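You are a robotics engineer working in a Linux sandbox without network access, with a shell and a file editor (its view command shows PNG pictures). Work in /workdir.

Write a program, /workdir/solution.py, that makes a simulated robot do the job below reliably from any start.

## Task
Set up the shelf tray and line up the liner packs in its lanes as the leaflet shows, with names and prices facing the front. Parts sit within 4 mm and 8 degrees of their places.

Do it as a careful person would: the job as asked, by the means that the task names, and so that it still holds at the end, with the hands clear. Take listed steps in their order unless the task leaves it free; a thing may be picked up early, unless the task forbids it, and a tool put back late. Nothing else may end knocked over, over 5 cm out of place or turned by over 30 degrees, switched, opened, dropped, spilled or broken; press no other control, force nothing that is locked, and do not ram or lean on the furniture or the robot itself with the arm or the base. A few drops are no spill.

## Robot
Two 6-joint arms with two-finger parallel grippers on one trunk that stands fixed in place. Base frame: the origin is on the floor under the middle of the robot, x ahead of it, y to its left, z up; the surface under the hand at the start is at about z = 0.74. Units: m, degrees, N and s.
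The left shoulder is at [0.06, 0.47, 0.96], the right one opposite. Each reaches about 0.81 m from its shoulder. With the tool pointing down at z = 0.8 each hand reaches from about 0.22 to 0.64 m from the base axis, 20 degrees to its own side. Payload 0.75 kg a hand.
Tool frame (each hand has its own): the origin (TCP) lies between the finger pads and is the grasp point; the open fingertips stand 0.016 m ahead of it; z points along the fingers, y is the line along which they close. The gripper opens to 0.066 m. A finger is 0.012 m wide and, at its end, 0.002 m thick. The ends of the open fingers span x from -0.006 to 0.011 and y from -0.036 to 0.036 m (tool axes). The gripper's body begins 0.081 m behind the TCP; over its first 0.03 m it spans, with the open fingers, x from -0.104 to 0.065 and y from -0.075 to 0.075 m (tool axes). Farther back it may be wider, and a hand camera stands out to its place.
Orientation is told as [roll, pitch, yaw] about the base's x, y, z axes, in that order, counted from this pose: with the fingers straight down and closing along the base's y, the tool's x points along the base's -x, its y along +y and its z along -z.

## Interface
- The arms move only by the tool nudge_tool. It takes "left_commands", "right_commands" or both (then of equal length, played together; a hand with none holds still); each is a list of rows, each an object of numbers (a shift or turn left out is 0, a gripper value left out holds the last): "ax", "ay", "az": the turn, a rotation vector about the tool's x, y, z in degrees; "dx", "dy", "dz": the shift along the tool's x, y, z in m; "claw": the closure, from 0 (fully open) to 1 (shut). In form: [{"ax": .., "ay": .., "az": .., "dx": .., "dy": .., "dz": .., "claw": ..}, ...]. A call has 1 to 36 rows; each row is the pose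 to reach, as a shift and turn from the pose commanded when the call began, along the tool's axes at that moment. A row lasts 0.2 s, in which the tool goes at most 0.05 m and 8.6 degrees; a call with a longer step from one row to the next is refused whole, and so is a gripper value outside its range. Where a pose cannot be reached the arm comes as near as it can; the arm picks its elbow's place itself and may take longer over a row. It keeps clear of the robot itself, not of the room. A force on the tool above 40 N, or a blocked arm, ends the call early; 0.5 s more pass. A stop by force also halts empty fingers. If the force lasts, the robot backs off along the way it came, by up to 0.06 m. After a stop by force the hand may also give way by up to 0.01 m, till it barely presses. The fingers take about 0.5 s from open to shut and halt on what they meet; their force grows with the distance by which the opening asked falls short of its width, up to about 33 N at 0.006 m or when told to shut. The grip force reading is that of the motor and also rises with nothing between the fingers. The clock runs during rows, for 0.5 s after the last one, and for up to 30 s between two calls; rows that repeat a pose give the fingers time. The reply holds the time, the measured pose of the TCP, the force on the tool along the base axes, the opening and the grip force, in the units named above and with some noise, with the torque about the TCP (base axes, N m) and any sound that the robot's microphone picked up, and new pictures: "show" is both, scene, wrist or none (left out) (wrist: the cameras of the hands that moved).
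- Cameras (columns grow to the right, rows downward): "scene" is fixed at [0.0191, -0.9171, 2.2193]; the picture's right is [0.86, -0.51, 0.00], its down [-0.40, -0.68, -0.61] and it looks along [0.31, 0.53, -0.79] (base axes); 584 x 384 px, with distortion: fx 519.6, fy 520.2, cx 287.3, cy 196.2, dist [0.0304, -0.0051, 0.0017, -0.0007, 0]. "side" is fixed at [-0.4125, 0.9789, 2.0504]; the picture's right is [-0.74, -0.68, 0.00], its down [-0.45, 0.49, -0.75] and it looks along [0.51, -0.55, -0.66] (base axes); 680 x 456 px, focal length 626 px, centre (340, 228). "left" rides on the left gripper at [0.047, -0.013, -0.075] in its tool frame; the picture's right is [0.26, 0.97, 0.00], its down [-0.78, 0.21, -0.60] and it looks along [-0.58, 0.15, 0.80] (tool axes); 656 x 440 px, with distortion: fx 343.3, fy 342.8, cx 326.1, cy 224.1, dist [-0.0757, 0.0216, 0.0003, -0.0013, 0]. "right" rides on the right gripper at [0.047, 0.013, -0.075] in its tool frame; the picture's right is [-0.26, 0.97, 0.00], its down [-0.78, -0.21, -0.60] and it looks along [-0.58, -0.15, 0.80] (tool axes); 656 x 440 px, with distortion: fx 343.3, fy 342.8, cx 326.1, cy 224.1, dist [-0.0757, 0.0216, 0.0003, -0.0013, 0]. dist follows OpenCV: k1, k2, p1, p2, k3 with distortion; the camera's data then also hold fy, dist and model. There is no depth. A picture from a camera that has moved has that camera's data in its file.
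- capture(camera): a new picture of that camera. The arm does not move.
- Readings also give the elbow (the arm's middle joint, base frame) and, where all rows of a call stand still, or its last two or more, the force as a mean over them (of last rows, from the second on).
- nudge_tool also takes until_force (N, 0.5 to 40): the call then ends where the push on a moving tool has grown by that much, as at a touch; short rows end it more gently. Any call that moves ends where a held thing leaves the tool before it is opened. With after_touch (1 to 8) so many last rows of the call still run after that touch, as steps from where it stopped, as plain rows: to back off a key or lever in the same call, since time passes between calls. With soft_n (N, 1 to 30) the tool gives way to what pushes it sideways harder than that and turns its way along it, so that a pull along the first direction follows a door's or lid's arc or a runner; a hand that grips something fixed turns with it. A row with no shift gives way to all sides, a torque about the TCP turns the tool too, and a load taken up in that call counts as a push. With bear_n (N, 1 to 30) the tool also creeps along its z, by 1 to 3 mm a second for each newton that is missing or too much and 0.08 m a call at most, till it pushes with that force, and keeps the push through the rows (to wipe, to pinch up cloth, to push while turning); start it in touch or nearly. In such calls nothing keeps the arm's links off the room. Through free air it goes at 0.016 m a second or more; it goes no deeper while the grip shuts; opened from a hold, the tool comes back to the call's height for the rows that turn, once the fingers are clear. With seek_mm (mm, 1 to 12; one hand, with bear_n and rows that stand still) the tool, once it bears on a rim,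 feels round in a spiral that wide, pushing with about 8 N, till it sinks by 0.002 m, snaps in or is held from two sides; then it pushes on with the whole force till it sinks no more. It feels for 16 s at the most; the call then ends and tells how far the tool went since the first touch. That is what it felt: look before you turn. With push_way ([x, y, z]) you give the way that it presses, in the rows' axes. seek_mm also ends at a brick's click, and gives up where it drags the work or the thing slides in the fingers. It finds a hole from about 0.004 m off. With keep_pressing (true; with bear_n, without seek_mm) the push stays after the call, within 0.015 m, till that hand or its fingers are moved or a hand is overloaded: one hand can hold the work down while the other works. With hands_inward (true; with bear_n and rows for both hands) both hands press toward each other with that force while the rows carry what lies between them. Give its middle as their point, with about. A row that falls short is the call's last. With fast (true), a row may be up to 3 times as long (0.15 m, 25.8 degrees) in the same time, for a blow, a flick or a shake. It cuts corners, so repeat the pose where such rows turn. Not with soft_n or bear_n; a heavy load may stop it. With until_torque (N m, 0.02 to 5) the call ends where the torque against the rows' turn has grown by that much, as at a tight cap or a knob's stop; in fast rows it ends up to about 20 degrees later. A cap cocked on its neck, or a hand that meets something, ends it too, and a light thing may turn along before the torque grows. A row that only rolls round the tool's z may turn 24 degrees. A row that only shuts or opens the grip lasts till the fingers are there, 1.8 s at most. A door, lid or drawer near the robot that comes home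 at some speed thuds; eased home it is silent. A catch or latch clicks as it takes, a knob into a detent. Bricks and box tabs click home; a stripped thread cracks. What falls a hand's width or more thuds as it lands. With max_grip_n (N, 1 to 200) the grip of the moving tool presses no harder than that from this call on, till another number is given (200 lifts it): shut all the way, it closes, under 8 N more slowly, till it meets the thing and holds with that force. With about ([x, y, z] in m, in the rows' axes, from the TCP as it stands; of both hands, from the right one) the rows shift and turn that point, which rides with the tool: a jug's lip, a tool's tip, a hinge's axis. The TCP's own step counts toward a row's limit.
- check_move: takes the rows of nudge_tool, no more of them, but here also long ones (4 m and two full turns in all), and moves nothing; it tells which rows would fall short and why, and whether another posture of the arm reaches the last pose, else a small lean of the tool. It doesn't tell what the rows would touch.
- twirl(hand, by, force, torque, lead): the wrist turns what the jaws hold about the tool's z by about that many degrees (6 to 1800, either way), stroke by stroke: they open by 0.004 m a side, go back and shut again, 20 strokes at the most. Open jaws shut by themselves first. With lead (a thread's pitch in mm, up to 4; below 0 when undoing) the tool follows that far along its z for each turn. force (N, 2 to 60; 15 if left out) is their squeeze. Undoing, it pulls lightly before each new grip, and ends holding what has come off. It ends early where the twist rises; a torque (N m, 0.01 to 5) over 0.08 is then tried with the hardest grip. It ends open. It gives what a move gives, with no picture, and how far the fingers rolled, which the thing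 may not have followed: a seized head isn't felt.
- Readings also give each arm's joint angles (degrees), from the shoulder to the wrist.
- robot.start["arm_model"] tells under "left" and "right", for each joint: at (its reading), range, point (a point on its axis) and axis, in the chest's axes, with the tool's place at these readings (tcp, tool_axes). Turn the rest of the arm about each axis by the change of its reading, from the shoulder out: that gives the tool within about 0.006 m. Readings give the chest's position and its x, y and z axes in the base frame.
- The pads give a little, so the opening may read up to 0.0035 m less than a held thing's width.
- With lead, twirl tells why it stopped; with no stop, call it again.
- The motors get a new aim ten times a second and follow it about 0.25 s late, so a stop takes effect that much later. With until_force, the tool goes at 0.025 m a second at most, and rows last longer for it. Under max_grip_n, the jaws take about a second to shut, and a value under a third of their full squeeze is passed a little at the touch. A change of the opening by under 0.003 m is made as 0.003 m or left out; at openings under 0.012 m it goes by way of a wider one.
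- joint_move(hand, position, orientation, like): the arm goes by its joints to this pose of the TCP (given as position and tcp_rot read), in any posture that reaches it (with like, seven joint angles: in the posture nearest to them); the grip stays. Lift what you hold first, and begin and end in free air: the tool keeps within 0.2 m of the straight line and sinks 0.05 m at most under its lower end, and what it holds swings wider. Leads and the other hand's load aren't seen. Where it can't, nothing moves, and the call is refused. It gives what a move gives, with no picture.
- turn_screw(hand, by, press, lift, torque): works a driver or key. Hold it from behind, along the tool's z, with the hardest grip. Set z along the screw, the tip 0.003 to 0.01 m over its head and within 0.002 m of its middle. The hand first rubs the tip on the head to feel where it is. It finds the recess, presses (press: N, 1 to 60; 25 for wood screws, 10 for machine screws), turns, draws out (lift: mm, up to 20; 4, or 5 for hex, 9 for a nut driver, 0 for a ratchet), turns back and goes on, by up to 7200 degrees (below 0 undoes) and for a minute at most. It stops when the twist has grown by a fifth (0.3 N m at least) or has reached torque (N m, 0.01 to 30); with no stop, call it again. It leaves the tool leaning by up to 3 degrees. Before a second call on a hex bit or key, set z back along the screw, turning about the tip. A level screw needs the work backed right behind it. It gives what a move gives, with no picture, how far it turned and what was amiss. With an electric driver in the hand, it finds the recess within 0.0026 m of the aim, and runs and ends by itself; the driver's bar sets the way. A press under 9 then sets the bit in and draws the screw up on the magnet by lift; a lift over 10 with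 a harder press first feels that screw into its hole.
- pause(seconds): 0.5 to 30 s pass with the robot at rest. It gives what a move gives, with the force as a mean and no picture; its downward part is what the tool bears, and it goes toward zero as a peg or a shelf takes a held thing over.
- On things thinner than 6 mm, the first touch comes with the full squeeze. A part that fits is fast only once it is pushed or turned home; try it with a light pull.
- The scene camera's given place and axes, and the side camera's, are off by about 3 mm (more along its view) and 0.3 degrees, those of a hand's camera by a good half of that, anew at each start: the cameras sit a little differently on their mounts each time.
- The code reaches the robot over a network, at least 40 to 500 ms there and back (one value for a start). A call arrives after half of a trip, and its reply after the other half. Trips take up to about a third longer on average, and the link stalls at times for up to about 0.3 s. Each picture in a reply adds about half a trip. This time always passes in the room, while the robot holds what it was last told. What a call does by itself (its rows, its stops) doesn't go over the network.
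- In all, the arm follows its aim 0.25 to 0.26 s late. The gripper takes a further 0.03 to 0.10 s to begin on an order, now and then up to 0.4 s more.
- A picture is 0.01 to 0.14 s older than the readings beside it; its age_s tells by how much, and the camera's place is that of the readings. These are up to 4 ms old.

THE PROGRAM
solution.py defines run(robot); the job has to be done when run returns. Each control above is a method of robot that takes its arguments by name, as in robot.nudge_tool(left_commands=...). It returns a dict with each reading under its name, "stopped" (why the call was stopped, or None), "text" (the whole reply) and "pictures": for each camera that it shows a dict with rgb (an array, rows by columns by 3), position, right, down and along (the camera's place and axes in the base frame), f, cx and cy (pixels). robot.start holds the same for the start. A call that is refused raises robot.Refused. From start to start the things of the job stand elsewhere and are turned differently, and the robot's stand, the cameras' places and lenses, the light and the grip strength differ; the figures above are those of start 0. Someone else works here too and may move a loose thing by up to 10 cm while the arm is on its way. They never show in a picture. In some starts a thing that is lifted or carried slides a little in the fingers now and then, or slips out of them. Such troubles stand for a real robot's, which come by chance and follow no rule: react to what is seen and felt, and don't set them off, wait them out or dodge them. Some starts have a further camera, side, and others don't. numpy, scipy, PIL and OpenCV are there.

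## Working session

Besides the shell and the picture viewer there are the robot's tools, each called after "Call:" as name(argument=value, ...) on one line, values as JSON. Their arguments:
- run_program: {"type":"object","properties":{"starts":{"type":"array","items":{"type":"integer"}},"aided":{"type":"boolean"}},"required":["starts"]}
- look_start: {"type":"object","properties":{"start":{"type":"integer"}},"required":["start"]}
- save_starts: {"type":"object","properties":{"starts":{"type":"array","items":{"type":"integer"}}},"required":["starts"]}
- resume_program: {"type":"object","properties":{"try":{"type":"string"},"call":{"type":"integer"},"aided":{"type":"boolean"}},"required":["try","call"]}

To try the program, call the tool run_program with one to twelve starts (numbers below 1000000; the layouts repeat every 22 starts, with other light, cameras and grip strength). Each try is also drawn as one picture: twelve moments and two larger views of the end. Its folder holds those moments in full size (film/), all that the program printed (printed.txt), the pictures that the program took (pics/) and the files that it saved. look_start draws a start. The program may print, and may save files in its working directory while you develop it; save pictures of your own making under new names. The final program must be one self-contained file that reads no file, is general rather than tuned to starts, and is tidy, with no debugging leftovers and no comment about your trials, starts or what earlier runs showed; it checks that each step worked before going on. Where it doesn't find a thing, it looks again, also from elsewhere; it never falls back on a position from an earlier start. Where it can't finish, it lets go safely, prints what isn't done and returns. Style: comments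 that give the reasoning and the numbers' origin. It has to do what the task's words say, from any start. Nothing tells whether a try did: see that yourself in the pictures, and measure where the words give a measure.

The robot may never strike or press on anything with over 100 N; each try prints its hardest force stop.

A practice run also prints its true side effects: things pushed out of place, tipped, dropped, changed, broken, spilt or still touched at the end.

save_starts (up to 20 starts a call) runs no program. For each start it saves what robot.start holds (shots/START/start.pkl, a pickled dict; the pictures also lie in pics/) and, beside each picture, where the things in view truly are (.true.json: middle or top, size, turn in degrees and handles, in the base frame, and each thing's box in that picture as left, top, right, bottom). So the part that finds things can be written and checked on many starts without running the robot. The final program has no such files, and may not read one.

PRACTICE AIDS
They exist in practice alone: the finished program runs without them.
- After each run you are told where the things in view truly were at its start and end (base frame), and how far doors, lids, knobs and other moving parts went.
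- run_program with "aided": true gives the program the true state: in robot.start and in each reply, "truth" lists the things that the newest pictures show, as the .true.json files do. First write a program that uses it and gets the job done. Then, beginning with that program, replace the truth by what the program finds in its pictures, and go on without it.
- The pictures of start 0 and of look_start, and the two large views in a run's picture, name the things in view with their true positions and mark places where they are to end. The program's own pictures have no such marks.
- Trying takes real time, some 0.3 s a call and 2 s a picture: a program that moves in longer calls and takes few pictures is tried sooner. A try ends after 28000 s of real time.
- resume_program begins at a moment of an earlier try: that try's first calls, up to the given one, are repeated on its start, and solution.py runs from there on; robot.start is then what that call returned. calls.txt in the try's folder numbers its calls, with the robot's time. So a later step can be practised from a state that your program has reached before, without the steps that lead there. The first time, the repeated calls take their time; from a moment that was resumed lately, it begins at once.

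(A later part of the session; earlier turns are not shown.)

```bash
cd /workdir && cat mk.sh && cat src/g_job.py
```

```text
#!/bin/bash
# mk.sh 'python text defining run'
cd /workdir; cat src/[a-z]_*.py dev/harness.py > solution.py; echo "$1" >> solution.py; python3 -c "import ast;ast.parse(open('solution.py').read())"


# ---------------------------------------------------------------- grips and places

PULL = 122 * MM         # brings the back slot within reach and leaves the tray's middle 45 mm inside the mat's edge
# The space over the mat and round it in which loose parts may stand, seen or not.
CROWD = Shape([(box((-270, 175), (-530, 530), (0, 66)), "film")], 1.0)
IN_STAND = spread((3, 2, 0.2), (2, 0.1, 1))
# A plate in the tray stands on its floor, in the slot or 6 mm beside it, or else has an end up on a rail.
ON_FLOOR, ON_RAIL = spread((2, 3, 0.5), (4, 0.2, 0.7)), spread((2, 2, 5), (4, 4, 0.7))
TRAY_STILL, TRAY_MOVED = spread((1, 1, 0.4), (0.1, 0.1, 0.3)), spread((40, 40, 0.4), (0.1, 0.1, 5))
# How far the fingers reach down a part: 20 mm as a rule, so that it stays in them if it slides a little. They are
# wedges, 2 mm thick plus 0.44 of the depth, and have 8 mm between packs, 14 behind the fence and 12 behind a ticket.
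DEPTHS = {"back plate": 24 * MM, "fence": 14 * MM, "plain ticket": 14 * MM, "rose ticket": 14 * MM}
SHALLOW = 9 * MM
# How far below its place a part is aimed; the soft arm presses with about 1 N for each mm.
PRESS = {"back plate": 7 * MM, "divider": 7 * MM, "plain pack": 1.5 * MM, "rose pack": 1.5 * MM}
# How far the fingers open to let go: 4 mm at the crowded front, and 3 more for a pack, which springs back by that.
RELEASE = {"back plate": 11 * MM, "divider": 11 * MM, "plain pack": 6 * MM, "rose pack": 6 * MM}
STOP, ASIDE = 5, 8          # the costs of setting a part down on its way and of moving a neighbour, as for awkward grips
SPREAD = 34 * MM        # the fingers' opening for pushing a pack: on its flat front, and clear of the dividers
FIRM, GENTLE = 200, 15      # N: the full squeeze for plates; less for the soft packs


def grip(point, tilt, lean=0, flip=0):
    """The tool with its fingertips at a point, closing along y; tilt turns it about y, lean about x."""
    return pose(turn(Y, tilt) @ turn(X, lean) @ turn(Z, flip) @ DOWN, point) @ shift(*-TIP)


def grips(part, shallow=False):
    """Ways to take a part by its faces, with their costs.

    The hand tilts along the part, and holds a plate off centre, where the reach needs it. For a pack that is out
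    of reach otherwise, the hand also leans across it. A fallen pack is taken near its middle, from any side and
    across either of the two sizes that the hand spans, so that tilting the hand rolls it over.
    """
    if part.rest():
        found = [shift(z=part.height / 2) @ pose(R) @ grip((0, 0, 0), tilt, 0, flip) @ shift(z=-8 * MM)
                 for R, tilt, flip in itertools.product(RESTS[:2], range(0, 360, 5), (0, 180))]
        return np.array(found), np.zeros(len(found))
    depth = SHALLOW if shallow else DEPTHS.get(part.kind, 20 * MM)
    offsets = (-0.4, -0.3, -0.15, 0, 0.15, 0.3, 0.4) if part.length > 0.1 else (0,)
    leans = (0, -15, 15, -25, 25) if part.is_pack and not shallow else (0,)
    found = []
    for offset, tilt, lean, flip in itertools.product(offsets, range(-60, 61, 6), leans, (0, 180)):
        height = part.height - depth - part.thickness / 2 * np.sin(abs(lean) * DEG)
        found.append((grip((offset * part.length, 0, height), tilt, lean, flip), 8 * offset ** 2 + abs(lean) / 4))
    return map(np.array, zip(*found))


def pushers(pack):
    """Ways to set both fingertips against a pack's front, halfway up; tilted, so that the wedges stay off it."""
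    return np.array([flat(0, -pack.thickness / 2 - 4.5 * MM, pack.height / 2, 90) @ grip((0, 0, 0), -tilt, 0, flip)
                     for flip, least in ((0, 24), (180, 12)) for tilt in range(least, 41, 4)])


class Place(Frame):
    """Where a part belongs in the tray, and the part that is meant for it."""

    def __init__(self, tray, kind, x, y, yaw=-90):
        super().__init__(flat(x * MM, y * MM, FLOOR * MM, yaw), tray)
        self.kind, self.part = kind, None
        # A pack is set down ahead of its place, where the fingers have room, but 4 mm short of the fence's rail.
        self.entry = shift(y=-min(12, x - PACK_X[-1] + 6) * MM * kind.endswith("pack"))
        # The fence goes in leaning forward, as its slot allows, which keeps the rear finger off the packs.
        if kind == "fence":
            self.entry = pose(turn(X, 6), 3 * MM * Z)

    def poses(self, entry=np.eye(4)):
        """Unprinted plates go in either way round."""
        printed = self.kind.endswith(("pack", "ticket"))
        return [self.world() @ entry @ flat(0, 0, 0, yaw) for yaw in ((0,) if printed else (0, 180))]

    def offset(self, part):
        """Shift and turn from the place to a part, at the height of its middle."""
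        up = shift(z=part.height / 2)
        return min((difference(T @ up, part.world() @ up) for T in self.poses()), key=lambda x: abs(x[5]))

    def filled(self, shift_mm=None, turn_deg=7):
        """Inside the 4 mm and 8 degrees asked for by what a picture may err; a plate has to be down at both ends."""
        if self.part is None:
            return False
        x = self.offset(self.part)
        shift_mm = shift_mm or (2.6 if self.part.is_pack else 3.2)      # a slot lets a plate lean 2 mm aside
        return (np.linalg.norm(x[:2]) < shift_mm * MM and np.linalg.norm(x[3:]) < turn_deg * DEG
                and x[2] + abs(x[4]) * self.part.length / 2 < 5 * MM)


def leaflet_steps(tray):
    """The places in the leaflet's order. Lanes fill from the back; the plain one is on the robot's left."""
    places = [Place(tray, "back plate", BACK_X, 0)]
    places += [Place(tray, "divider", (BACK_X + FENCE_X) / 2, y, 0) for y in (LANE, 0, -LANE)]
    lanes = (("plain", LANE / 2), ("rose", -LANE / 2))
    places += [Place(tray, name + " pack", x, y) for name, y in lanes for x in PACK_X]
    places += [Place(tray, "fence", FENCE_X, 0)]
    return places + [Place(tray, name + " ticket", TICKET_X, y) for name, y in lanes]


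# Camera orientations to choose from: every direction from 42 degrees up, and every roll about it.
AIM = unit(np.array([0, -0.17, 1]))     # the clearest part of the picture, just above the fingertips
SIGHTS = np.array([turn(Z, azimuth) @ turn(Y, 90 + elevation) @ turn(Z, roll) @ turn(X, -9.6)
                   for azimuth in range(0, 360, 20) for elevation in (84, 70, 56, 42) for roll in range(0, 360, 30)])


# ---------------------------------------------------------------- the job

class Job:
    def __init__(self, robot):
        self.robot = robot
        self.arms = [Arm(robot, "left"), Arm(robot, "right")]
        self.arms[0].other, self.arms[1].other = self.arms[::-1]
        self.tray = Frame(np.eye(4), None, tray_shape())
        self.mat = Frame(np.eye(4), self.tray, mat_shape())
        self.crowd = Frame(np.eye(4), self.mat, CROWD)
        self.parts, self.places = [], leaflet_steps(self.tray)
        self.home = None            # where the tray stood
        self.lost_at = None         # where a part was last known before it went missing
        self.searched = False       # whether it has been looked for since

    def things(self, but=None):
        """Everything that stands on the table."""
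        held = [arm.held for arm in self.arms]
        return [self.tray, self.mat] + [p for p in self.parts if p is not but and p not in held]

    def scene(self, arm):
        """Everything that an arm's camera may have in view."""
        return [self.tray, self.mat] + self.parts + arm.other.limbs()[:7]

    # ------------------------------------------------------------ going about

    def path(self, arm, goal):
        """A clear way in joint space: straight if possible, else bowed up and back by shoulder and elbow."""
        things, other = self.things() + [self.crowd], arm.other.limbs()

        def room(q):
            limbs = arm.limbs(q)
            return min(clearance(limbs, things, 12 * MM), clearance(limbs, other, 42 * MM) - 30 * MM)

        needed = min(room(arm.q), room(goal)) - 2 * MM
        for bow in ((0, 0), (-3, 0), (-6, 0), (-10, 0), (-15, 10), (-30, 25), (-45, 35), (-65, 45)):
            u = np.linspace(0, 1, int(max(np.abs(goal - arm.q).max() / 5, -bow[0] / 2)) + 3)[1:, None]
            u = (1 - np.cos(np.pi * u)) / 4 + u / 2         # eases in and out
            path = arm.q + (goal - arm.q) * u + np.sin(np.pi * u) * np.r_[0, bow, 0, 0, 0]
            path[:-1] = np.clip(path[:-1], LOW - 4, HIGH + 4)
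            if all(room(q) >= needed for q in path[:-1]):
                return path
        return None

    def travel(self, arm, goal):
        """Takes an arm over the parts to these joint angles. Ends early if what it holds slips out."""
        arm.rise()
        for _ in range(4):
            if not arm.command_known:
                arm.jump(arm.q - play(arm.side, arm.q)[0])
            path = self.path(arm, goal)
            if path is None and not self.parked(arm.other):
                self.park(arm.other)
                path = self.path(arm, goal)
            if path is None:
                break
            if arm.follow(path) or self.dropped(arm):
                return
        raise Stuck(f"the {arm.name} arm finds no way")

    def rest(self, arm):
        return solve(arm.side, pose(DOWN, (0.3, 0.5 * arm.side, 1.03)))

    def parked(self, arm):
        return np.abs(arm.q - self.rest(arm)).max() < 6

    def park(self, arm):
        if not self.parked(arm):
            self.travel(arm, self.rest(arm))

    def dropped(self, arm):
        """Notes it if the held part has left the fingers."""
        lost = arm.held is not None and (not arm.grips(arm.held.span(inv(arm.held.T))) or "left the tool" in (arm.stop or ""))
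        if lost:
            self.forget(arm.held)
        return lost

    def forget(self, part):
        self.lost_at, self.searched = np.r_[part.world()[:2, 3], MAT_TOP + 35 * MM], False
        self.parts.remove(part)
        for place in self.places:
            if place.part is part:
                place.part = None
        for arm in self.arms:
            if arm.held is part:
                arm.held = None

    # ------------------------------------------------------------ looking

    def viewpoint(self, arm, points, distance, dislike, avoid=(), keep_off=()):
        """Joint angles from which the camera sees most of the points; dislike rates the directions of sight."""
        rotations, farther = np.tile(SIGHTS, (3, 1, 1)), np.repeat((0, 0.3, 0.7), len(SIGHTS))
        sights = rotations @ AIM
        eyes = points.mean(0) - sights * distance * (1 + farther[:, None])
        tools = np.tile(np.eye(4), (len(eyes), 1, 1))
        tools[:, :3, :3], tools[:, :3, 3] = rotations, eyes
        tools = tools @ inv(arm.mount)
        cost = arm.strain(tools) + dislike(sights) + 1.4 * farther + np.abs(solve(arm.side, tools) - arm.q).max(1) / 300
        for eye in avoid:
            cost += 2 * np.exp(-((eyes - eye) ** 2).sum(1) / 0.07 ** 2)
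        rotations, eyes, tools, cost = (a[cost < np.inf] for a in (rotations, eyes, tools, cost))
        other = arm.other.limbs()[:7] + list(keep_off)
        seen = arm.lens.shows(arm.lens.pixels((points - eyes[:, None]) @ rotations))
        for k, point in enumerate(points):
            seen[:, k] &= cast(self.parts + other, point, eyes - point)[0] > 1
        for k in np.argsort(cost + 4 * (1 - seen.mean(1))):
            q = arm.joints(tools[k])
            limbs = arm.limbs(q)
            if (clearance(limbs, other + arm.other.limbs()[7:], 0.06) >= 0.06
                    and clearance(limbs, self.things() + [self.crowd], 0.03) >= 0.03):
                return q
        raise Stuck(f"the {arm.name} camera finds no viewpoint")

    def look(self, arm, *aim, **limits):
        if arm.claw:
            arm.open(OPEN)
        self.travel(arm, self.viewpoint(arm, *aim, **limits))
        return arm.view()

    def tray_points(self):
        """Places on the tray's rim and rails, whose outlines tell where it is."""
        return apply(self.tray.T, np.r_[box((-140, -70, 0, 70, 140), (-102, 102), (FLOOR,)),
                                        box((-140, -100, 120), (-50, 0, 50), (RAIL_TOP,))])

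    def locate_tray(self):
        """A first estimate from whichever camera shows the tray. From here on it defines where things are."""
        for arm in self.arms:
            arm.jump(self.rest(arm))
        for camera in ("scene", "side"):
            if camera in self.robot.start["pictures"]:
                if find_tray(View(self.robot.capture(camera=camera)["pictures"][camera]), self.tray, self.things()):
                    return
        for y, arm in itertools.product((0.1, -0.05), self.arms):
            arm.jump(solve(arm.side, pose(DOWN, (0.32, y * arm.side, 1.05))))
            found = find_tray(arm.view(), self.tray, self.things())
            arm.jump(self.rest(arm))
            if found:
                return
        raise Stuck("the tray isn't to be seen")

    def calibrate(self, arm):
        """The readings are off by up to 12 mm and 6 degrees; pictures of the tray from varied postures mend that."""
        self.park(arm.other)
        used, eyes = 0, []
        for batch in range(3):
            shots = []
            for k in range(6 if batch else 8):
                # Round the arm's side of the tray, steeply and flatly in turn.
                way = turn(Z, -arm.side * (0, 75, 30, 110)[k % 4]) @ turn(Y, (45, 80, 62)[k % 3]) @ X
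                self.travel(arm, self.viewpoint(arm, self.tray_points(), 0.25, lambda s: 8 * (1 - s @ way), avoid=eyes))
                shots.append((arm.picture(), arm.q))
                eyes.append(apply(arm.tool.T, arm.mount[:3, 3]))
            if used or arm.fit_mount([picture for picture, _ in shots]):
                used += sum(arm.learn(*shot, self.tray, self.scene(arm)) for shot in shots)
            if used >= 6:
                return
        raise Stuck(f"the {arm.name} camera doesn't make out the tray")

    def see_tray(self, view, arm):
        return any(Fit(view, [self.tray], self.scene(arm), self.tray, prior, least=0.65).good
                   for prior in (TRAY_STILL, TRAY_STILL * (5, 5, 1, 1, 1, 5) * (5, 5, 1, 1, 1, 5), TRAY_MOVED))

    def base_under(self, T):
        return self.tray if np.abs(apply(inv(self.tray.T), T[:3, 3])[:2] / (0.146, 0.102)).max() < 1 else self.mat

    def measure(self, view, arm, part):
        """Moves a part to where a picture shows it. Returns whether it is there."""
        scene, in_tray = self.scene(arm), self.base_under(part.world()) is self.tray
        if part.is_pack and part is arm.held:       # its print tells where its top is, but hardly how it is tilted
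            return not part.rest() and fit_print(view, part, scene, spread((2, 0.05, 2), 0.02)) > 0
        if part is arm.other.held:
            return self.measure_held(view, scene, part)
< truncated lines 281-518 >
...       arm.line(shift(-5 * MM) @ arm.tool.T)
        arm.line(shift(z=LIFT) @ arm.tool.T)
        self.check_tray(arm.other, swept, again=True)

    def drag(self, arm, goal, G):
        """Leads the tray with the tool at G in it. Its friction holds the soft joints back, which is made up for."""
        start, way = self.tray.T, difference(self.tray.T, goal)
        legs = int(np.linalg.norm(way[:3]) / 0.025) + 1
        for share in np.arange(1, legs + 1) / legs:
            aim = start @ step(way * share) @ G
            if not arm.line(aim, pace=8 * MM, learn=False):
                break
            aim[2, 3] += np.clip(arm.tool.T[2, 3] - aim[2, 3], -3 * MM, 3 * MM)      # else the fingers bear on the mat
            arm.drag += np.clip(0.7 * (arm.q - arm.joints(aim)), -1.5, 1.5)
        T = arm.tool.T @ inv(G)
        self.tray.T = flat(*T[:2, 3], MAT_TOP, yaw_of(T))
        return not arm.stop

    def check_tray(self, arm, keep_off=(), again=False):
        """Measures the tray from up to three viewpoints; again, first from where the camera is."""
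        eyes = []
        for k in range(-again, 3):
            view = arm.view() if k < 0 else self.look(arm, self.tray_points(), 0.27, lambda s: 3 * (1 + s[:, 2]),
                                                      avoid=eyes, keep_off=keep_off)
            if self.see_tray(view, arm):
                return
            eyes.append(view.eye())
        raise Stuck("the tray isn't to be seen")

    def pull_tray(self):
        """No hand reaches the back slot where the tray stands, so it is drawn nearer by the middle divider's rails."""
        goal = self.home @ shift(-PULL)
        handles = np.array([grip((-0.1, 0, 9 * MM), tilt, 0, flip) for tilt in (-16, -22, -28) for flip in (0, 180)])
        for _ in range(3):
            if np.abs(difference(goal, self.tray.T) / (0.008, 0.012, 1, 1, 1, 5 * DEG)).max() < 1:
                return
            self.drag_tray(goal, handles, squeeze=True)
        raise Stuck("the tray doesn't come nearer")

    def push_tray(self):
        """Both open fingertips against the front rails push the tray back to where it stood, without turning it."""
        handles = np.array([grip((-0.149, 0, 8 * MM), tilt, 0, flip) for tilt in (-4, -8, -12, -16) for flip in (0, 180)])
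        for near in (4, 4, 4, 10, 25):      # mm; the parts' places go with the tray, so near is good enough
            if difference(self.home, self.tray.T)[0] > -near * MM:
                return
            self.drag_tray(self.home, handles, squeeze=False)
        raise Stuck("the tray doesn't go back")

    # ------------------------------------------------------------ moving a part

    def grasp(self, arm, part, G):
        """Closes the fingers on a part. Returns whether it is between them; if not, the hand is up again."""
        self.park(arm.other)
        if arm.claw:
            arm.open(OPEN)
        # Someone may have moved it meanwhile. From over the grip, the camera sees a pack well but a plate edge on.
        upright_pack = part.is_pack and not part.rest()
        if upright_pack:
            self.travel(arm, arm.joints(shift(z=LIFT) @ part.world() @ G))
        if not (upright_pack and self.measure(arm.view(), arm, part) or self.check(arm, part)):
            return False
        T, span = part.world() @ G, part.span(G)
        self.travel(arm, arm.joints(shift(z=LIFT) @ T))
        gaps = np.linspace(OPEN, span + 3 * MM, 4) if part.is_pack else (24 * MM, 14 * MM, 8 * MM)
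        gap = next((gap for gap in gaps if not self.blockers(arm.hand(T, gap), part, part.world(), 1.5 * MM)), gaps[-1])
        arm.open(gap)
        top = apply(part.world(), part.shape.corners)[:, 2].max()
        there = arm.settle(shift(z=top + 10 * MM - apply(T, TIP)[2]) @ T, TIP[None], np.clip((gap - span) / 4, 1 * MM, 2 * MM))
        if there and upright_pack and T[2, 0] > -0.5:       # unless the camera's view is grazing
            there = self.measure(arm.view(), arm, part) and np.linalg.norm(difference(T, part.world() @ G)[:3]) < 5 * MM
        there = there and arm.settle(T, TIP[None], 1.5 * MM, pace=8 * MM)
        held = inv(arm.tool.T) @ part.world()
        if there:
            arm.shut(GENTLE if part.is_pack else FIRM)
        if not (there and arm.grips(span)):
            arm.open(gap)
            arm.rise()
            if part.rest() or there and part.is_pack:       # it is gone, or lies otherwise than it seemed
                self.forget(part)
            return False
        # The fingers turn the part's faces square to them and centre it, but tip a pack by only a fifth of their lean.
        face = np.abs(G[:3, 1]).argmax()
        normal = unit(G[face, :3] * (0.8, 1, 0.8))
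        held = shift(*TIP) @ pose(turn(np.cross(held[:3, face], normal), 1 / DEG)) @ shift(*-TIP) @ held
        held[1, 3] += (TIP - apply(held, part.height / 2 * Z)) @ normal / normal[1]
        arm.origin = part.world()
        part.T, part.parent, part.shape, arm.held = held, arm.tool, SHAPES[part.kind, False], part
        return True

    def put(self, arm, part, goal):
        """Sets the held part down at a pose in the tray or on the mat, and lets go."""
        base, watcher = self.base_under(goal), arm.other
        goal = Frame(inv(base.world()) @ goal, base)

        def tool(height):
            return shift(z=height) @ goal.world() @ inv(part.T)

        def watched(views):
            """The other hand's camera measures the tray, and a held plate against it."""
            return any(self.see_tray(view, watcher) and self.measure(view, watcher, part) for view in views)

        self.travel(arm, arm.joints(tool(LIFT)))
        low = arm.limbs(arm.joints(tool(0)))[:7]
        for attempt in range(6):
            if arm.held is None or self.dropped(arm):
                return
            if part.is_pack:
                view = arm.view()
                if base is self.tray and not self.see_tray(view, arm) and attempt:
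                    self.check_tray(watcher, low)
                self.measure(view, arm, part)
                arm.settle(tool(0.07), part.ends(), 1.5 * MM)
            elif attempt % 3 == 0:
                arm.line(tool(0.035))
                watched(self.views_of(watcher, part, low))
            # A plate that has missed its slot twice is aimed a little to either side.
            aside = shift(*goal.world()[:3, 1] * (0, 0, 1.2, -1.2, 0, 0)[attempt] * MM)
            arm.settle(aside @ tool(0.017), part.ends(), 0.7 * MM, pace=8 * MM)
            if self.dropped(arm):
                return
            arm.line(aside @ tool(-PRESS.get(part.kind, 4 * MM)), pace=4 * MM, learn=False)
            if self.dropped(arm):
                return
            if not part.is_pack:
                watched([watcher.view()])
            # On a rail a plate would stand 12 mm high, and beside one 6 mm to the side.
            miss = arm.miss(tool(0), part.ends())
            if np.abs(miss[:, 2]).max() < 7 * MM and (part.is_pack or np.abs(miss @ goal.world()[:3, 1]).max() < 3 * MM):
                return self.release(arm, part, goal.world())
            arm.line(tool(LIFT if part.is_pack else 0.022))
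        raise Stuck(f"the {part.kind} doesn't go down")

    def release(self, arm, part, T):
        """Lets go of a part that should now stand at T, and looks where it does."""
        arm.open(arm.gap + RELEASE.get(part.kind, 4 * MM))
        arm.held = None
        part.put(T, self.tray if self.base_under(T) is self.tray else None)
        arm.line(shift(z=0.024) @ arm.tool.T, pace=5 * MM, learn=False)
        arm.line(shift(z=LIFT - 0.024) @ arm.tool.T)
        arm.rise()
        if part.is_pack:
            self.check(arm, part)
        else:
            self.check(arm.other, part, [arm.other.view()])

    def easiest(self, G, start, goal):
        """The arms and grips that reach a thing at both poses, the easiest first."""
        cost = np.array([self.effort(arm, start @ G) + self.effort(arm, goal @ G) for arm in self.arms])
        return [(self.arms[i], G[k]) for i, k in zip(*np.unravel_index(np.argsort(cost, None), cost.shape)) if cost[i, k] < np.inf]

    def pusher(self, place):
        """The arm and grip to push a pack with, if there is room in front of it."""
        part, T = place.part, place.part.world()
        return next(((arm, G) for arm, G in self.easiest(pushers(part), T, place.world())
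                     if not self.blockers(arm.hand(T @ shift(y=-7 * MM) @ G, SPREAD), part, T, 1.5 * MM)), None)

    def push(self, place, arm, G):
        """Pushes a pack back into its place. Both fingertips square it, and their friction steers it sideways."""
        part, back = place.part, shift(*-7 * MM * place.world()[:3, 1])
        touch = part.world() @ G
        self.park(arm.other)
        # A push can't be taken back. The first one stops well short and tells exactly where the fingers meet the pack.
        for short in (3 * MM, 0.4 * MM, 0.4 * MM):
            if place.offset(part)[1] > -short - 0.8 * MM:
                continue
            aim = place.world() @ shift(y=-short)
            arm.open(SPREAD)
            self.travel(arm, arm.joints(shift(z=LIFT) @ back @ touch))
            arm.line(shift(z=0.04) @ back @ touch)
            if arm.settle(back @ touch, TIP[None], 1.5 * MM, pace=8 * MM):
                arm.line(touch, pace=4 * MM)
                arm.line(aim @ inv(part.world()) @ touch, pace=3 * MM)
                touch = arm.tool.T
                part.put(aim, self.tray)
                arm.line(back @ touch)
            arm.line(shift(z=LIFT) @ arm.tool.T)
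            if not self.check(arm, part):
                return

    def slide(self, place):
        """Shifts a pack the last millimetres, held by its top only: a deeper finger has no room behind it."""
        part = place.part
        G, cost = grips(part, shallow=True)
        cost = np.array([cost + self.effort(arm, part.world() @ G) + self.effort(arm, place.world() @ G) for arm in self.arms])
        i, k = np.unravel_index(cost.argmin(), cost.shape)
        if cost[i, k] == np.inf:
            raise Stuck(f"the {part.kind} is out of reach")
        # The way to go was measured against the tray; where it starts, the hand's own camera tells best.
        arm, way = self.arms[i], inv(part.world()) @ place.world()
        if self.grasp(arm, part, G[k]):
            goal = place.world()
            if np.linalg.norm(difference(goal, arm.origin @ way)[:2]) < 5 * MM:
                goal[:2, 3] = (arm.origin @ way)[:2, 3]
            arm.settle(shift(z=1 * MM) @ goal @ shift(*-arm.slip) @ inv(part.T), part.ends(), 0.7 * MM, pace=4 * MM)
            self.release(arm, part, part.world())
            if place.filled(6):
                arm.slip = np.clip(arm.slip + 0.4 * place.offset(part)[:2], -2 * MM, 2 * MM)

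    def carry(self, part, arm, G, goal):
        """Picks a part up and sets it down at a pose."""
        goal = inv(self.tray.T) @ goal
        if self.grasp(arm, part, G):
            arm.line(shift(z=0.02) @ arm.tool.T, pace=6 * MM, learn=False)      # slowly out of the stand
            if not self.dropped(arm):
                arm.line(shift(z=LIFT - 0.02) @ arm.tool.T)
            if not self.dropped(arm):
                self.put(arm, part, self.tray.T @ goal)

    def free_hands(self):
        """After a step that failed: sets down what is held, if need be right below, and lifts the hands."""
        for arm in self.arms:
            if arm.held and not self.dropped(arm):
                try:
                    self.put(arm, arm.held, arm.origin)
                except (Stuck, self.robot.Refused):
                    if arm.held:
                        arm.line(shift(z=MAT_TOP - arm.held.world()[2, 3]) @ arm.tool.T, pace=5 * MM, learn=False)
                        arm.open(min(arm.gap + 10 * MM, OPEN))
                        self.forget(arm.held)
            arm.rise()

    def insist(self, action, *arguments):
        """Does a step; if it gets stuck, frees the hands and tries it twice more, in other poses."""
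        for whim in (0, 1.5, 4):
            for arm in self.arms:
                arm.whim = whim
            try:
                return action(*arguments)
            except (Stuck, self.robot.Refused) as error:
                trouble = error
                self.free_hands()
        raise trouble

    def fill(self, place):
        """Brings a part to its place and sees that it sits there."""
        slides = 0
        for _ in range(10):
            # A pack that has been slid gets one more go if it is over 1.8 mm off, while there is room to work.
            if place.filled(1.8 if slides == 1 else None):
                return
            if not self.searched:
                self.survey()
            if place.kind.endswith("pack") and place.filled(25, 15):
                slides += 1
                self.slide(place)
            else:
                self.carry(*self.next_leg(place))
        if not place.filled():
            raise Stuck(f"the {place.kind} doesn't come to sit in its place")

    def complete(self, places):
        """Fills places in their order, then looks them over, since a hand may have brushed what was in before."""
        for _ in range(3):
            for place in places:
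                self.insist(self.fill, place)
            self.insist(self.inspect, places)
            if all(place.filled() for place in places):
                return
        raise Stuck("some parts don't stay in their places")

    def inspect(self, places):
        """Measures the parts anew, but for the dividers, which the packs hide and hem in."""
        arm = self.arms[bool(self.tray.T[1, 3] < 0)]
        self.park(arm.other)
        self.check_tray(arm)
        for place in places:
            if place.part and place.kind != "divider":
                self.check(arm, place.part)

    def prepare(self):
        self.locate_tray()
        self.home = self.tray.T
        self.mat.put(self.tray.T @ shift(2 * MM))
        for arm in self.arms:
            self.insist(self.calibrate, arm)
        self.insist(self.survey)

    def assemble(self):
        self.prepare()
        self.insist(self.pull_tray)
        self.complete(self.places[:-3])
        self.insist(self.push_tray)     # by its front rails, while these are still empty
        self.complete(self.places)


def run(robot):
    job = Job(robot)
    try:
        job.assemble()
    except (Stuck, robot.Refused) as trouble:
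        print(f"Not finished: {trouble}.")
    try:
        job.free_hands()
        for arm in job.arms:
            job.park(arm)
    except (Stuck, robot.Refused) as trouble:
        print(f"The hands aren't back at rest: {trouble}.")
    open_places = [place.kind for place in job.places if not place.filled()]
    print(f"Not in place: {', '.join(open_places)}." if open_places else "All parts are in their places.")
```

```bash
cd /workdir && cat /tmp/m.py && cat runs/027_start9/printed.txt | cut -c1-220 | head -150
```

```text
def main(r):
    job=restore(r,"026_start9",316)
    rng=np.random.default_rng(5)
    for place in job.places[4:12]:
        place.entry=place.entry@flat(rng.choice([-2,0,2])*MM,0,0,rng.choice([-2,0,2]))
        while not place.filled(25,15): job.carry(*job.next_leg(place))
        say('SET',mmdeg(place.offset(place.part)))
        job.push(place,*job.pusher(place))
        say('DONE',place.kind,mmdeg(place.offset(place.part)),truth_rel(place))
    job.inspect(job.places[:12])
spy(Job,'check',lambda r,s,arm,p,*a: [say('    check',arm.name[0],mmdeg(pl.offset(p))) for pl in s.places if pl.part is p])
spy(Job,'push',before=lambda s,pl,arm,G: (say('push',arm.name,grip_text(G)),DEV.update(lines=1)),after=lambda *a:DEV.update(lines=0))
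def run(robot): dev_run(robot,main,replay="026_start9",n=0,bad=1)
[316] grasp L plain pack[444,318,748,-94] tip [ 0.  0. 39.] tilt 12 lean -0 cam 0.2
[328]  put at [85.  42.2  5.5] tip [ 0.4 -0.  40. ] tilt 12 lean -0 cam 0.2
[343]     check l [  0.7 -11.6   0.2  -0.1   0.    2.1]
[343]   released plain pack[510,95,754,-87] true-est [3.8 1.5 0.7] yaw -87.0 tilt 0
[343] SET [  0.7 -11.6   0.2  -0.1   0.    2.1]
[343] push left tip [  0.  -30.   29.5] tilt 0 lean -0 cam 0.2
[347]       line l z 75 miss [ 0.4 -0.9  0. ] [-0.1 -0.1 -0.2] F [-5.6, 6.1, -2.4]
[348]       line l z 35 miss [-0.7  0.5  0.5] [ 0.1  0.  -0.2] F [-9.5, 10.0, -1.6]
[349]       line l z 35 miss [0.4 0.9 1.3] [ 0.  0. -0.] F [2.4, -2.0, -0.3]
[350]       line l z 35 miss [ 0.5 -0.4 -0.1] [ 0.  -0.1 -0.1] F [10.9, -9.3, -1.1]
[351]       line l z 35 miss [ 0.4 -0.4 -1. ] [ 0.1 -0.   0.1] F [11.0, -10.6, -1.4]
[352]       line l z 119 miss [ 1.1 -0.9  1.5] [-0.2 -0.2 -0.1] F [7.1, -7.7, 1.0]
[355]     check l [ 0.5 -1.5  0.7 -0.1  0.1  0.5]
[358]       line l z 75 miss [ 0.8 -0.2 -2. ] [0.1 0.1 0.1] F [8.4, -7.7, -0.1]
[359]       line l z 35 miss [ 0.3  1.4 -1.3] [ 0.2 -0.   0.1] F [3.7, -2.6, -2.2]
[360]       line l z 35 miss [-0.5  0.7  0.3] [ 0.1 -0.   0. ] F [2.5, -3.6, -0.7]
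[361]       line l z 34 miss [-0.6 -0.4  1.1] [-0.1 -0.   0. ] F [4.3, -4.8, -1.7]
[362]       line l z 35 miss [-0.5  0.2 -0.5] [ 0.3 -0.   0.1] F [1.9, -2.0, -1.5]
[363]       line l z 120 miss [-0.  -0.4  0.5] [-0.  -0.1 -0.1] F [1.2, -1.9, -1.7]
[366]     check l [ 0.4 -0.8  0.1 -0.1  0.   0. ]
[366] DONE plain pack [ 0.4 -0.8  0.1 -0.1  0.   0. ] TRUE [ 0.2 -2.   1. ] yaw -89.0 tilt 0
[366] grasp L plain pack[549,318,748,-90] tip [ 0.  0. 39.] tilt 0 lean 0 cam 0.0
[377]  put at [25.8 46.2  5.5] tip [-0.1 -0.  37. ] tilt -0 lean -0 cam -0.0
[389]     check l [ -1.4 -11.4   0.   -0.2  -0.    1.7]
[389]   released plain pack[451,96,753,-88] true-est [3.6 1.9 1.1] yaw -87.0 tilt 0
[389] SET [ -1.4 -11.4   0.   -0.2  -0.    1.7]
[389] push left tip [  0.  -30.   29.5] tilt 0 lean -0 cam 0.2
[393]       line l z 75 miss [-0.1  0.8 -1.6] [0.1 0.1 0.2] F [-3.7, 5.1, -2.6]
[394]       line l z 35 miss [ 0.3 -0.2  0.1] [-0.1 -0.   0.1] F [-2.6, 2.8, -2.9]
[395]       line l z 35 miss [-0.5  0.9 -1. ] [0.4 0.3 0.2] F [-1.6, 2.2, -1.6]
[396]       line l z 35 miss [ 0.4 -0.3  0.5] [ 0.2 -0.1  0.1] F [-3.4, 2.2, -2.2]
[397]       line l z 35 miss [ 1.4 -0.2 -0.6] [0.1 0.1 0.1] F [10.8, -12.9, -1.3]
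[398]       line l z 120 miss [0.1 0.9 0.5] [-0.  0.  0.] F [1.1, -2.6, -0.5]
[401]     check l [-1.7 -1.8  0.3 -0.1 -0.1  0.4]
[404]       line l z 75 miss [ 0.4 -0.1 -0.3] [0.1 0.1 0.1] F [-8.8, 9.2, -2.8]
[405]       line l z 35 miss [1.1 0.8 0.9] [ 0.2 -0.   0.1] F [-5.1, 4.8, -3.0]
[406]       line l z 35 miss [0.5 0.2 1. ] [ 0.1 -0.1  0.1] F [-1.7, 1.6, -2.8]
[407]       line l z 35 miss [-1.1  0.6  0.4] [0.  0.1 0. ] F [-0.9, 0.1, -1.7]
[408]       line l z 35 miss [ 0.2 -0.4 -1. ] [ 0.  -0.   0.1] F [1.3, -2.1, -2.5]
[409]       line l z 120 miss [ 1.1 -0.7  0.4] [-0.  -0.1  0.1] F [5.6, -6.8, 0.3]
[412]     check l [-1.8 -0.9  0.1 -0.1 -0.  -0. ]
[412] DONE plain pack [-1.8 -0.9  0.1 -0.1 -0.  -0. ] TRUE [-1.8 -1.8  1. ] yaw -89.0 tilt 0
[412] grasp L plain pack[629,195,748,-175] tip [ 0.  0. 39.] tilt -24 lean 0 cam 0.4
[422]  put at [-33.4  44.2   5.5] tip [ 0.5  0.  40.6] tilt -24 lean -0 cam 0.4
[434]     check l [  0.2 -13.5   0.1  -0.1  -0.1  -1.4]
[434]   released plain pack[390,94,753,-91] true-est [3.6 0.8 1. ] yaw -90.0 tilt 0
[434] SET [  0.2 -13.5   0.1  -0.1  -0.1  -1.4]
[434] push left tip [  0.  -30.   29.5] tilt 0 lean -0 cam 0.2
[438]       line l z 75 miss [ 0.4 -0.6  0.8] [ 0.  -0.2  0.2] F [0.3, 1.2, -1.1]
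[439]       line l z 35 miss [ 0.5 -0.8  0. ] [-0.1 -0.2  0.2] F [5.7, -5.4, -0.7]
[440]       line l z 35 miss [0.1 0.6 1.2] [ 0.1 -0.   0.1] F [-2.5, 6.2, -1.3]
[441]       line l z 35 miss [-0.5 -1.   0.8] [-0.1  0.2 -0. ] F [-3.4, 3.6, -2.4]
[442]       line l z 36 miss [ 0.5 -0.6 -1. ] [ 0.1 -0.2  0.1] F [0.7, -1.7, -2.3]
[443]       line l z 120 miss [-0.4  0.6 -0.1] [-0. -0.  0.] F [-5.7, 8.0, -3.1]
[446]     check l [ 0.7 -2.8 -0.1 -0.  -0.2  0.6]
[449]       line l z 76 miss [ 0.6 -1.2  0.4] [-0.   0.2 -0. ] F [0.0, 1.1, -3.1]
[450]       line l z 36 miss [-0.6 -1.4  0.2] [-0.2  0.   0.1] F [-0.4, -0.1, -1.9]
[451]       line l z 36 miss [-0.5 -1.3  0.4] [-0.1  0.   0.1] F [-4.4, 6.2, -2.6]
[452]       line l z 36 miss [-0.4  0.4  1.1] [-0.  -0.1  0.1] F [-3.7, 5.7, -1.1]
[453]       line l z 36 miss [-0.1 -1.2  0. ] [ 0.1 -0.2 -0.4] F [-1.6, 1.5, -1.6]
[454]       line l z 36 miss [ 0.5 -0.9 -0.9] [-0.  -0.2  0.1] F [5.1, -8.8, -0.9]
[455]       line l z 120 miss [ 0.6 -0.6  1.7] [-0.2 -0.1  0. ] F [0.5, -1.7, -1.6]
[458]     check l [ 0.5 -0.5  0.2  0.  -0.1 -0.5]
[458] DONE plain pack [ 0.5 -0.5  0.2  0.  -0.1 -0.5] TRUE [ 1.2 -0.6  1. ] yaw -90.0 tilt 0
[458] grasp L plain pack[654,423,748,-86] tip [ 0.   0.  32.4] tilt 0 lean 15 cam 0.0
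[468]  put at [-86.6  44.2   5.5] tip [-0.3 -0.  31.5] tilt 0 lean 12 cam -0.0
[480]     check l [-0.2 -7.7  0.  -0.1 -0.1 -1.9]
[480]   released plain pack[337,94,754,-91] true-est [3.7 1.8 0.6] yaw -91.0 tilt 0
[480] SET [-0.2 -7.7  0.  -0.1 -0.1 -1.9]
[480] push left tip [  0.  -30.   29.5] tilt 0 lean 0 cam -0.4
[483]       line l z 75 miss [ 0.6  0.2 -0.7] [0.1 0.1 0.2] F [-0.7, 1.3, -3.2]
[484]       line l z 35 miss [ 1.1 -1.   2.2] [ 0.3 -0.1  0.1] F [-0.8, 2.9, -2.6]
[485]       line l z 35 miss [-1.1  1.8 -1.3] [0.4 0.3 0.1] F [-2.4, 4.1, -2.6]
[486]       line l z 35 miss [ 0.6 -0.7  0.7] [ 0.2 -0.1  0.1] F [0.4, 1.9, -1.5]
[487]       line l z 36 miss [ 0.6 -1.3  0.4] [-0.2 -0.1 -0.2] F [2.1, -6.1, -1.6]
[488]       line l z 122 miss [ 0.6  0.2 -0.8] [-0.  -0.2 -0.2] F [1.8, 0.5, -3.0]
[491]     check l [ 0.2 -0.7  0.5 -0.  -0.1  0.1]
[491] DONE plain pack [ 0.2 -0.7  0.5 -0.  -0.1  0.1] TRUE [ 1.2 -1.4  1. ] yaw -89.0 tilt 0
[491] grasp L rose pack[549,214,748,-91] tip [ 0.   0.  32.4] tilt 18 lean -14 cam 0.3
[502]  put at [ 85.  -46.2   5.5] tip [ 1.1 -0.  33.3] tilt 18 lean -11 cam 0.3
[504]     fit tray BAD 1.00 n=16 moved [-1.1 -0.8  0.2 -0.   0.   0. ] sd [0.4 0.5 0.4 0.1 0.1 0.3]
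[504]     fit tray BAD 0.94 n=15 moved [-1.2 -1.4  0.  -0.  -0.  -0.2] sd [0.6 1.  0.4 0.1 0.1 0.6]
[504]     fit tray BAD 1.00 n=16 moved [-1.3 -1.   0.  -0.   0.  -0.1] sd [0.7 1.1 0.4 0.1 0.1 0.7]
[513]     check l [  2.1 -12.7  -0.1  -0.   -0.1  -1.2]
[513]   released rose pack[512,5,754,-91] true-est [4.2 1.4 1. ] yaw -91.0 tilt 0
[513] SET [  2.1 -12.7  -0.1  -0.   -0.1  -1.2]
[513] push left tip [  0.  -30.   29.5] tilt 0 lean 0 cam -0.5
[516]       line l z 75 miss [-0.6  0.6 -1.4] [ 0.2  0.2 -0.1] F [2.7, -5.3, -2.3]
[517]       line l z 35 miss [-0.4  0.9 -2. ] [0.2 0.1 0.1] F [-4.0, 5.8, -2.7]
[518]       line l z 35 miss [ 0.6 -0.6  0.6] [ 0.1  0.  -0. ] F [6.2, -9.9, -2.1]
[519]       line l z 35 miss [ 0.5 -0.2  0.5] [ 0.  -0.  -0.1] F [10.2, -17.8, -2.7]
[520]       line l z 36 miss [ 0.3 -1.2 -0.2] [-0.3 -0.1 -0.1] F [3.5, -6.0, -2.5]
[521]       line l z 121 miss [ 0.5 -1.4  0.4] [-0.1 -0.   0.1] F [-0.3, 1.2, -1.4]
[525]     check l [ 2.   0.7 -0.4  0.  -0.1  0.2]
[525] DONE rose pack [ 2.   0.7 -0.4  0.  -0.1  0.2] TRUE [ 0.8 -0.   1. ] yaw -89.0 tilt 0
[525] grasp L rose pack[443,213,748,-96] tip [ 0.  0. 39.] tilt 18 lean -0 cam 0.3
[536]  put at [ 25.8 -42.2   5.5] tip [ 0.2  0.  38.5] tilt 18 lean 0 cam 0.3
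[547]     check l [ -2.1 -11.9  -0.4  -0.   -0.1   0. ]
[547]   released rose pack[452,9,753,-89] true-est [3.7 1.3 1.2] yaw -89.0 tilt 0
[547] SET [ -2.1 -11.9  -0.4  -0.   -0.1   0. ]
[547] push left tip [  0.  -30.   29.5] tilt 0 lean -0 cam 0.3
[551]       line l z 75 miss [ 0.2 -0.3 -0.1] [ 0.1 -0.   0.2] F [2.1, -4.6, -3.3]
[552]       line l z 35 miss [ 0.4 -0.3 -0.2] [ 0.2 -0.  -0. ] F [6.7, -11.0, -2.1]
[553]       line l z 35 miss [ 0.4 -0.2  1.6] [-0.  -0.1 -0.2] F [8.8, -13.6, -0.5]
[554]       line l z 35 miss [ 0.7 -0.5  2.3] [-0.  -0.3 -0.3] F [-6.1, 9.6, -1.9]
[555]       line l z 38 miss [-0.2  0.5 -0.3] [ 0.  -0.   0.1] F [-3.0, 6.1, -2.7]
[556]       line l z 122 miss [ 0.8 -1.3 -0.5] [-0.1 -0.1  0. ] F [9.6, -15.2, 1.7]
[559]     check l [-1.8 -1.2 -0.1 -0.  -0.   0.3]
[559] DONE rose pack [-1.8 -1.2 -0.1 -0.  -0.   0.3] TRUE [-2.2 -0.8  1. ] yaw -89.0 tilt 0
[559] grasp L rose pack[549,424,748,-91] tip [ 0.  0. 39.] tilt 6 lean -0 cam 0.1
[570]  put at [-33.4 -44.2   5.5] tip [ 0.6  0.  38.5] tilt 6 lean 0 cam 0.1
[583]     check l [ -1.5 -12.   -0.6  -0.1  -0.1  -0.1]
[583]   released rose pack[393,7,753,-90] true-est [4.1 1.6 1.2] yaw -89.0 tilt 0
[583] SET [ -1.5 -12.   -0.6  -0.1  -0.1  -0.1]
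[583] push left tip [  0.  -30.   29.5] tilt 0 lean -0 cam 0.2
[587]       line l z 75 miss [ 1.3  0.  -1.5] [ 0.1 -0.1  0.2] F [8.3, -14.8, -1.7]
[588]       line l z 35 miss [ 0.7 -1.1  0.7] [-0.  -0.1 -0. ] F [6.1, -11.7, -1.5]
[589]       line l z 35 miss [ 0.1 -0.2  1.9] [-0.1 -0.1 -0.1] F [-1.4, 3.6, -2.1]
[590]       line l z 35 miss [0.5 0.1 1.9] [-0.  -0.3 -0.1] F [-2.1, 5.5, -0.3]
[591]       line l z 37 miss [-0.4  0.4  0.1] [-0.2  0.1  0.1] F [0.7, 0.5, -1.7]
[592]       line l z 122 miss [ 0.8 -0.7 -0.7] [-0.   0.1  0. ] F [7.1, -12.5, -0.5]
[595]     check l [-1.5 -1.3 -0.6 -0.  -0.   0.6]
[598]       line l z 77 miss [-0.6  1.   1.2] [ 0.   0.2 -0.1] F [-5.1, 9.8, -1.6]
[599]       line l z 37 miss [-0.1 -0.2 -0.5] [-0.  -0.1 -0.1] F [2.9, -5.6, -2.8]
[600]       line l z 37 miss [-0.   0.3  1.3] [ 0.1 -0.  -0.1] F [-5.5, 9.6, -1.9]
[601]       line l z 38 miss [0.3 0.2 0.6] [ 0.1 -0.2  0.1] F [7.2, -10.0, -0.7]
[602]       line l z 39 miss [ 1.5  0.6 -0.7] [-0.2  0.1  0.1] F [0.0, 0.9, -2.2]
[603]       line l z 123 miss [-0.4 -0.1 -0.7] [-0.   0.  -0.1] F [-0.3, 0.8, -3.1]
[606]     check l [-1.3 -0.  -0.8 -0.  -0.1  0.2]
[606] DONE rose pack [-1.3 -0.  -0.8 -0.  -0.1  0.2] TRUE [-0.2  0.4  1. ] yaw -90.0 tilt 0
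[606] grasp L rose pack[644,299,748,-176] tip [ 0.   0.  32.4] tilt -12 lean -15 cam -0.2
[617]  put at [-86.6 -42.2   5.5] tip [ 0.8 -0.  35.3] tilt -12 lean -12 cam -0.2
[631]     check l [ 0.5 -7.5 -1.8 -0.   0.3 -1.6]
[631]   released rose pack[338,6,752,-91] true-est [3.8 1.5 2.2] yaw -91.0 tilt 0
[631] SET [ 0.5 -7.5 -1.8 -0.   0.3 -1.6]
[631] push left tip [  0.  -30.   29.5] tilt 0 lean 0 cam -0.4
[634]       line l z 74 miss [ 1.7 -0.8  0.8] [-0.1 -0.   0.1] F [1.1, -2.1, -2.7]
[635]       line l z 34 miss [-0.4 -0.8  0.5] [ 0.1 -0.1  0. ] F [2.0, -3.5, -2.5]
[636]       line l z 34 miss [-0.5 -0.8 -0.2] [ 0.2  0.  -0.4] F [0.2, -2.3, -1.8]
[637]       line l z 36 miss [-1.   0.8  0.5] [ 0.2  0.  -0. ] F [-1.2, 0.8, -0.1]
[638]       line l z 36 miss [-0.1 -1.1  0.3] [-0.1 -0.2 -0. ] F [3.2, -11.0, -2.2]
[639]       line l z 121 miss [ 0.7 -0.5  0.2] [ 0.1 -0.  -0. ] F [1.5, -6.1, -1.0]
[642]     check l [ 0.3 -1.6 -0.8  0.  -0.   0.5]
[645]       line l z 76 miss [ 0.2 -0.5  1. ] [-0.2 -0.1  0.2] F [0.9, -2.4, -1.3]
[646]       line l z 36 miss [ 0.  -0.2  1.1] [-0.3 -0.1 -0.2] F [1.7, -2.9, -1.2]
[647]       line l z 36 miss [ 0.4  1.8 -0.5] [ 0.1 -0.1  0.3] F [2.1, -2.8, -1.0]
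[648]       line l z 37 miss [ 0.1 -0.2 -0.4] [-0.1 -0.  -0.2] F [-0.1, 3.0, -2.3]
[649]       line l z 36 miss [ 1.   0.5 -0.8] [0.  0.2 0.1] F [4.0, -12.6, -2.5]
[650]       line l z 121 miss [-0.1  0.5 -0.2] [ 0.2 -0.  -0.1] F [2.1, -6.3, 0.4]
[653]     check l [ 0.1 -1.  -0.6 -0.1 -0.  -0.2]
```

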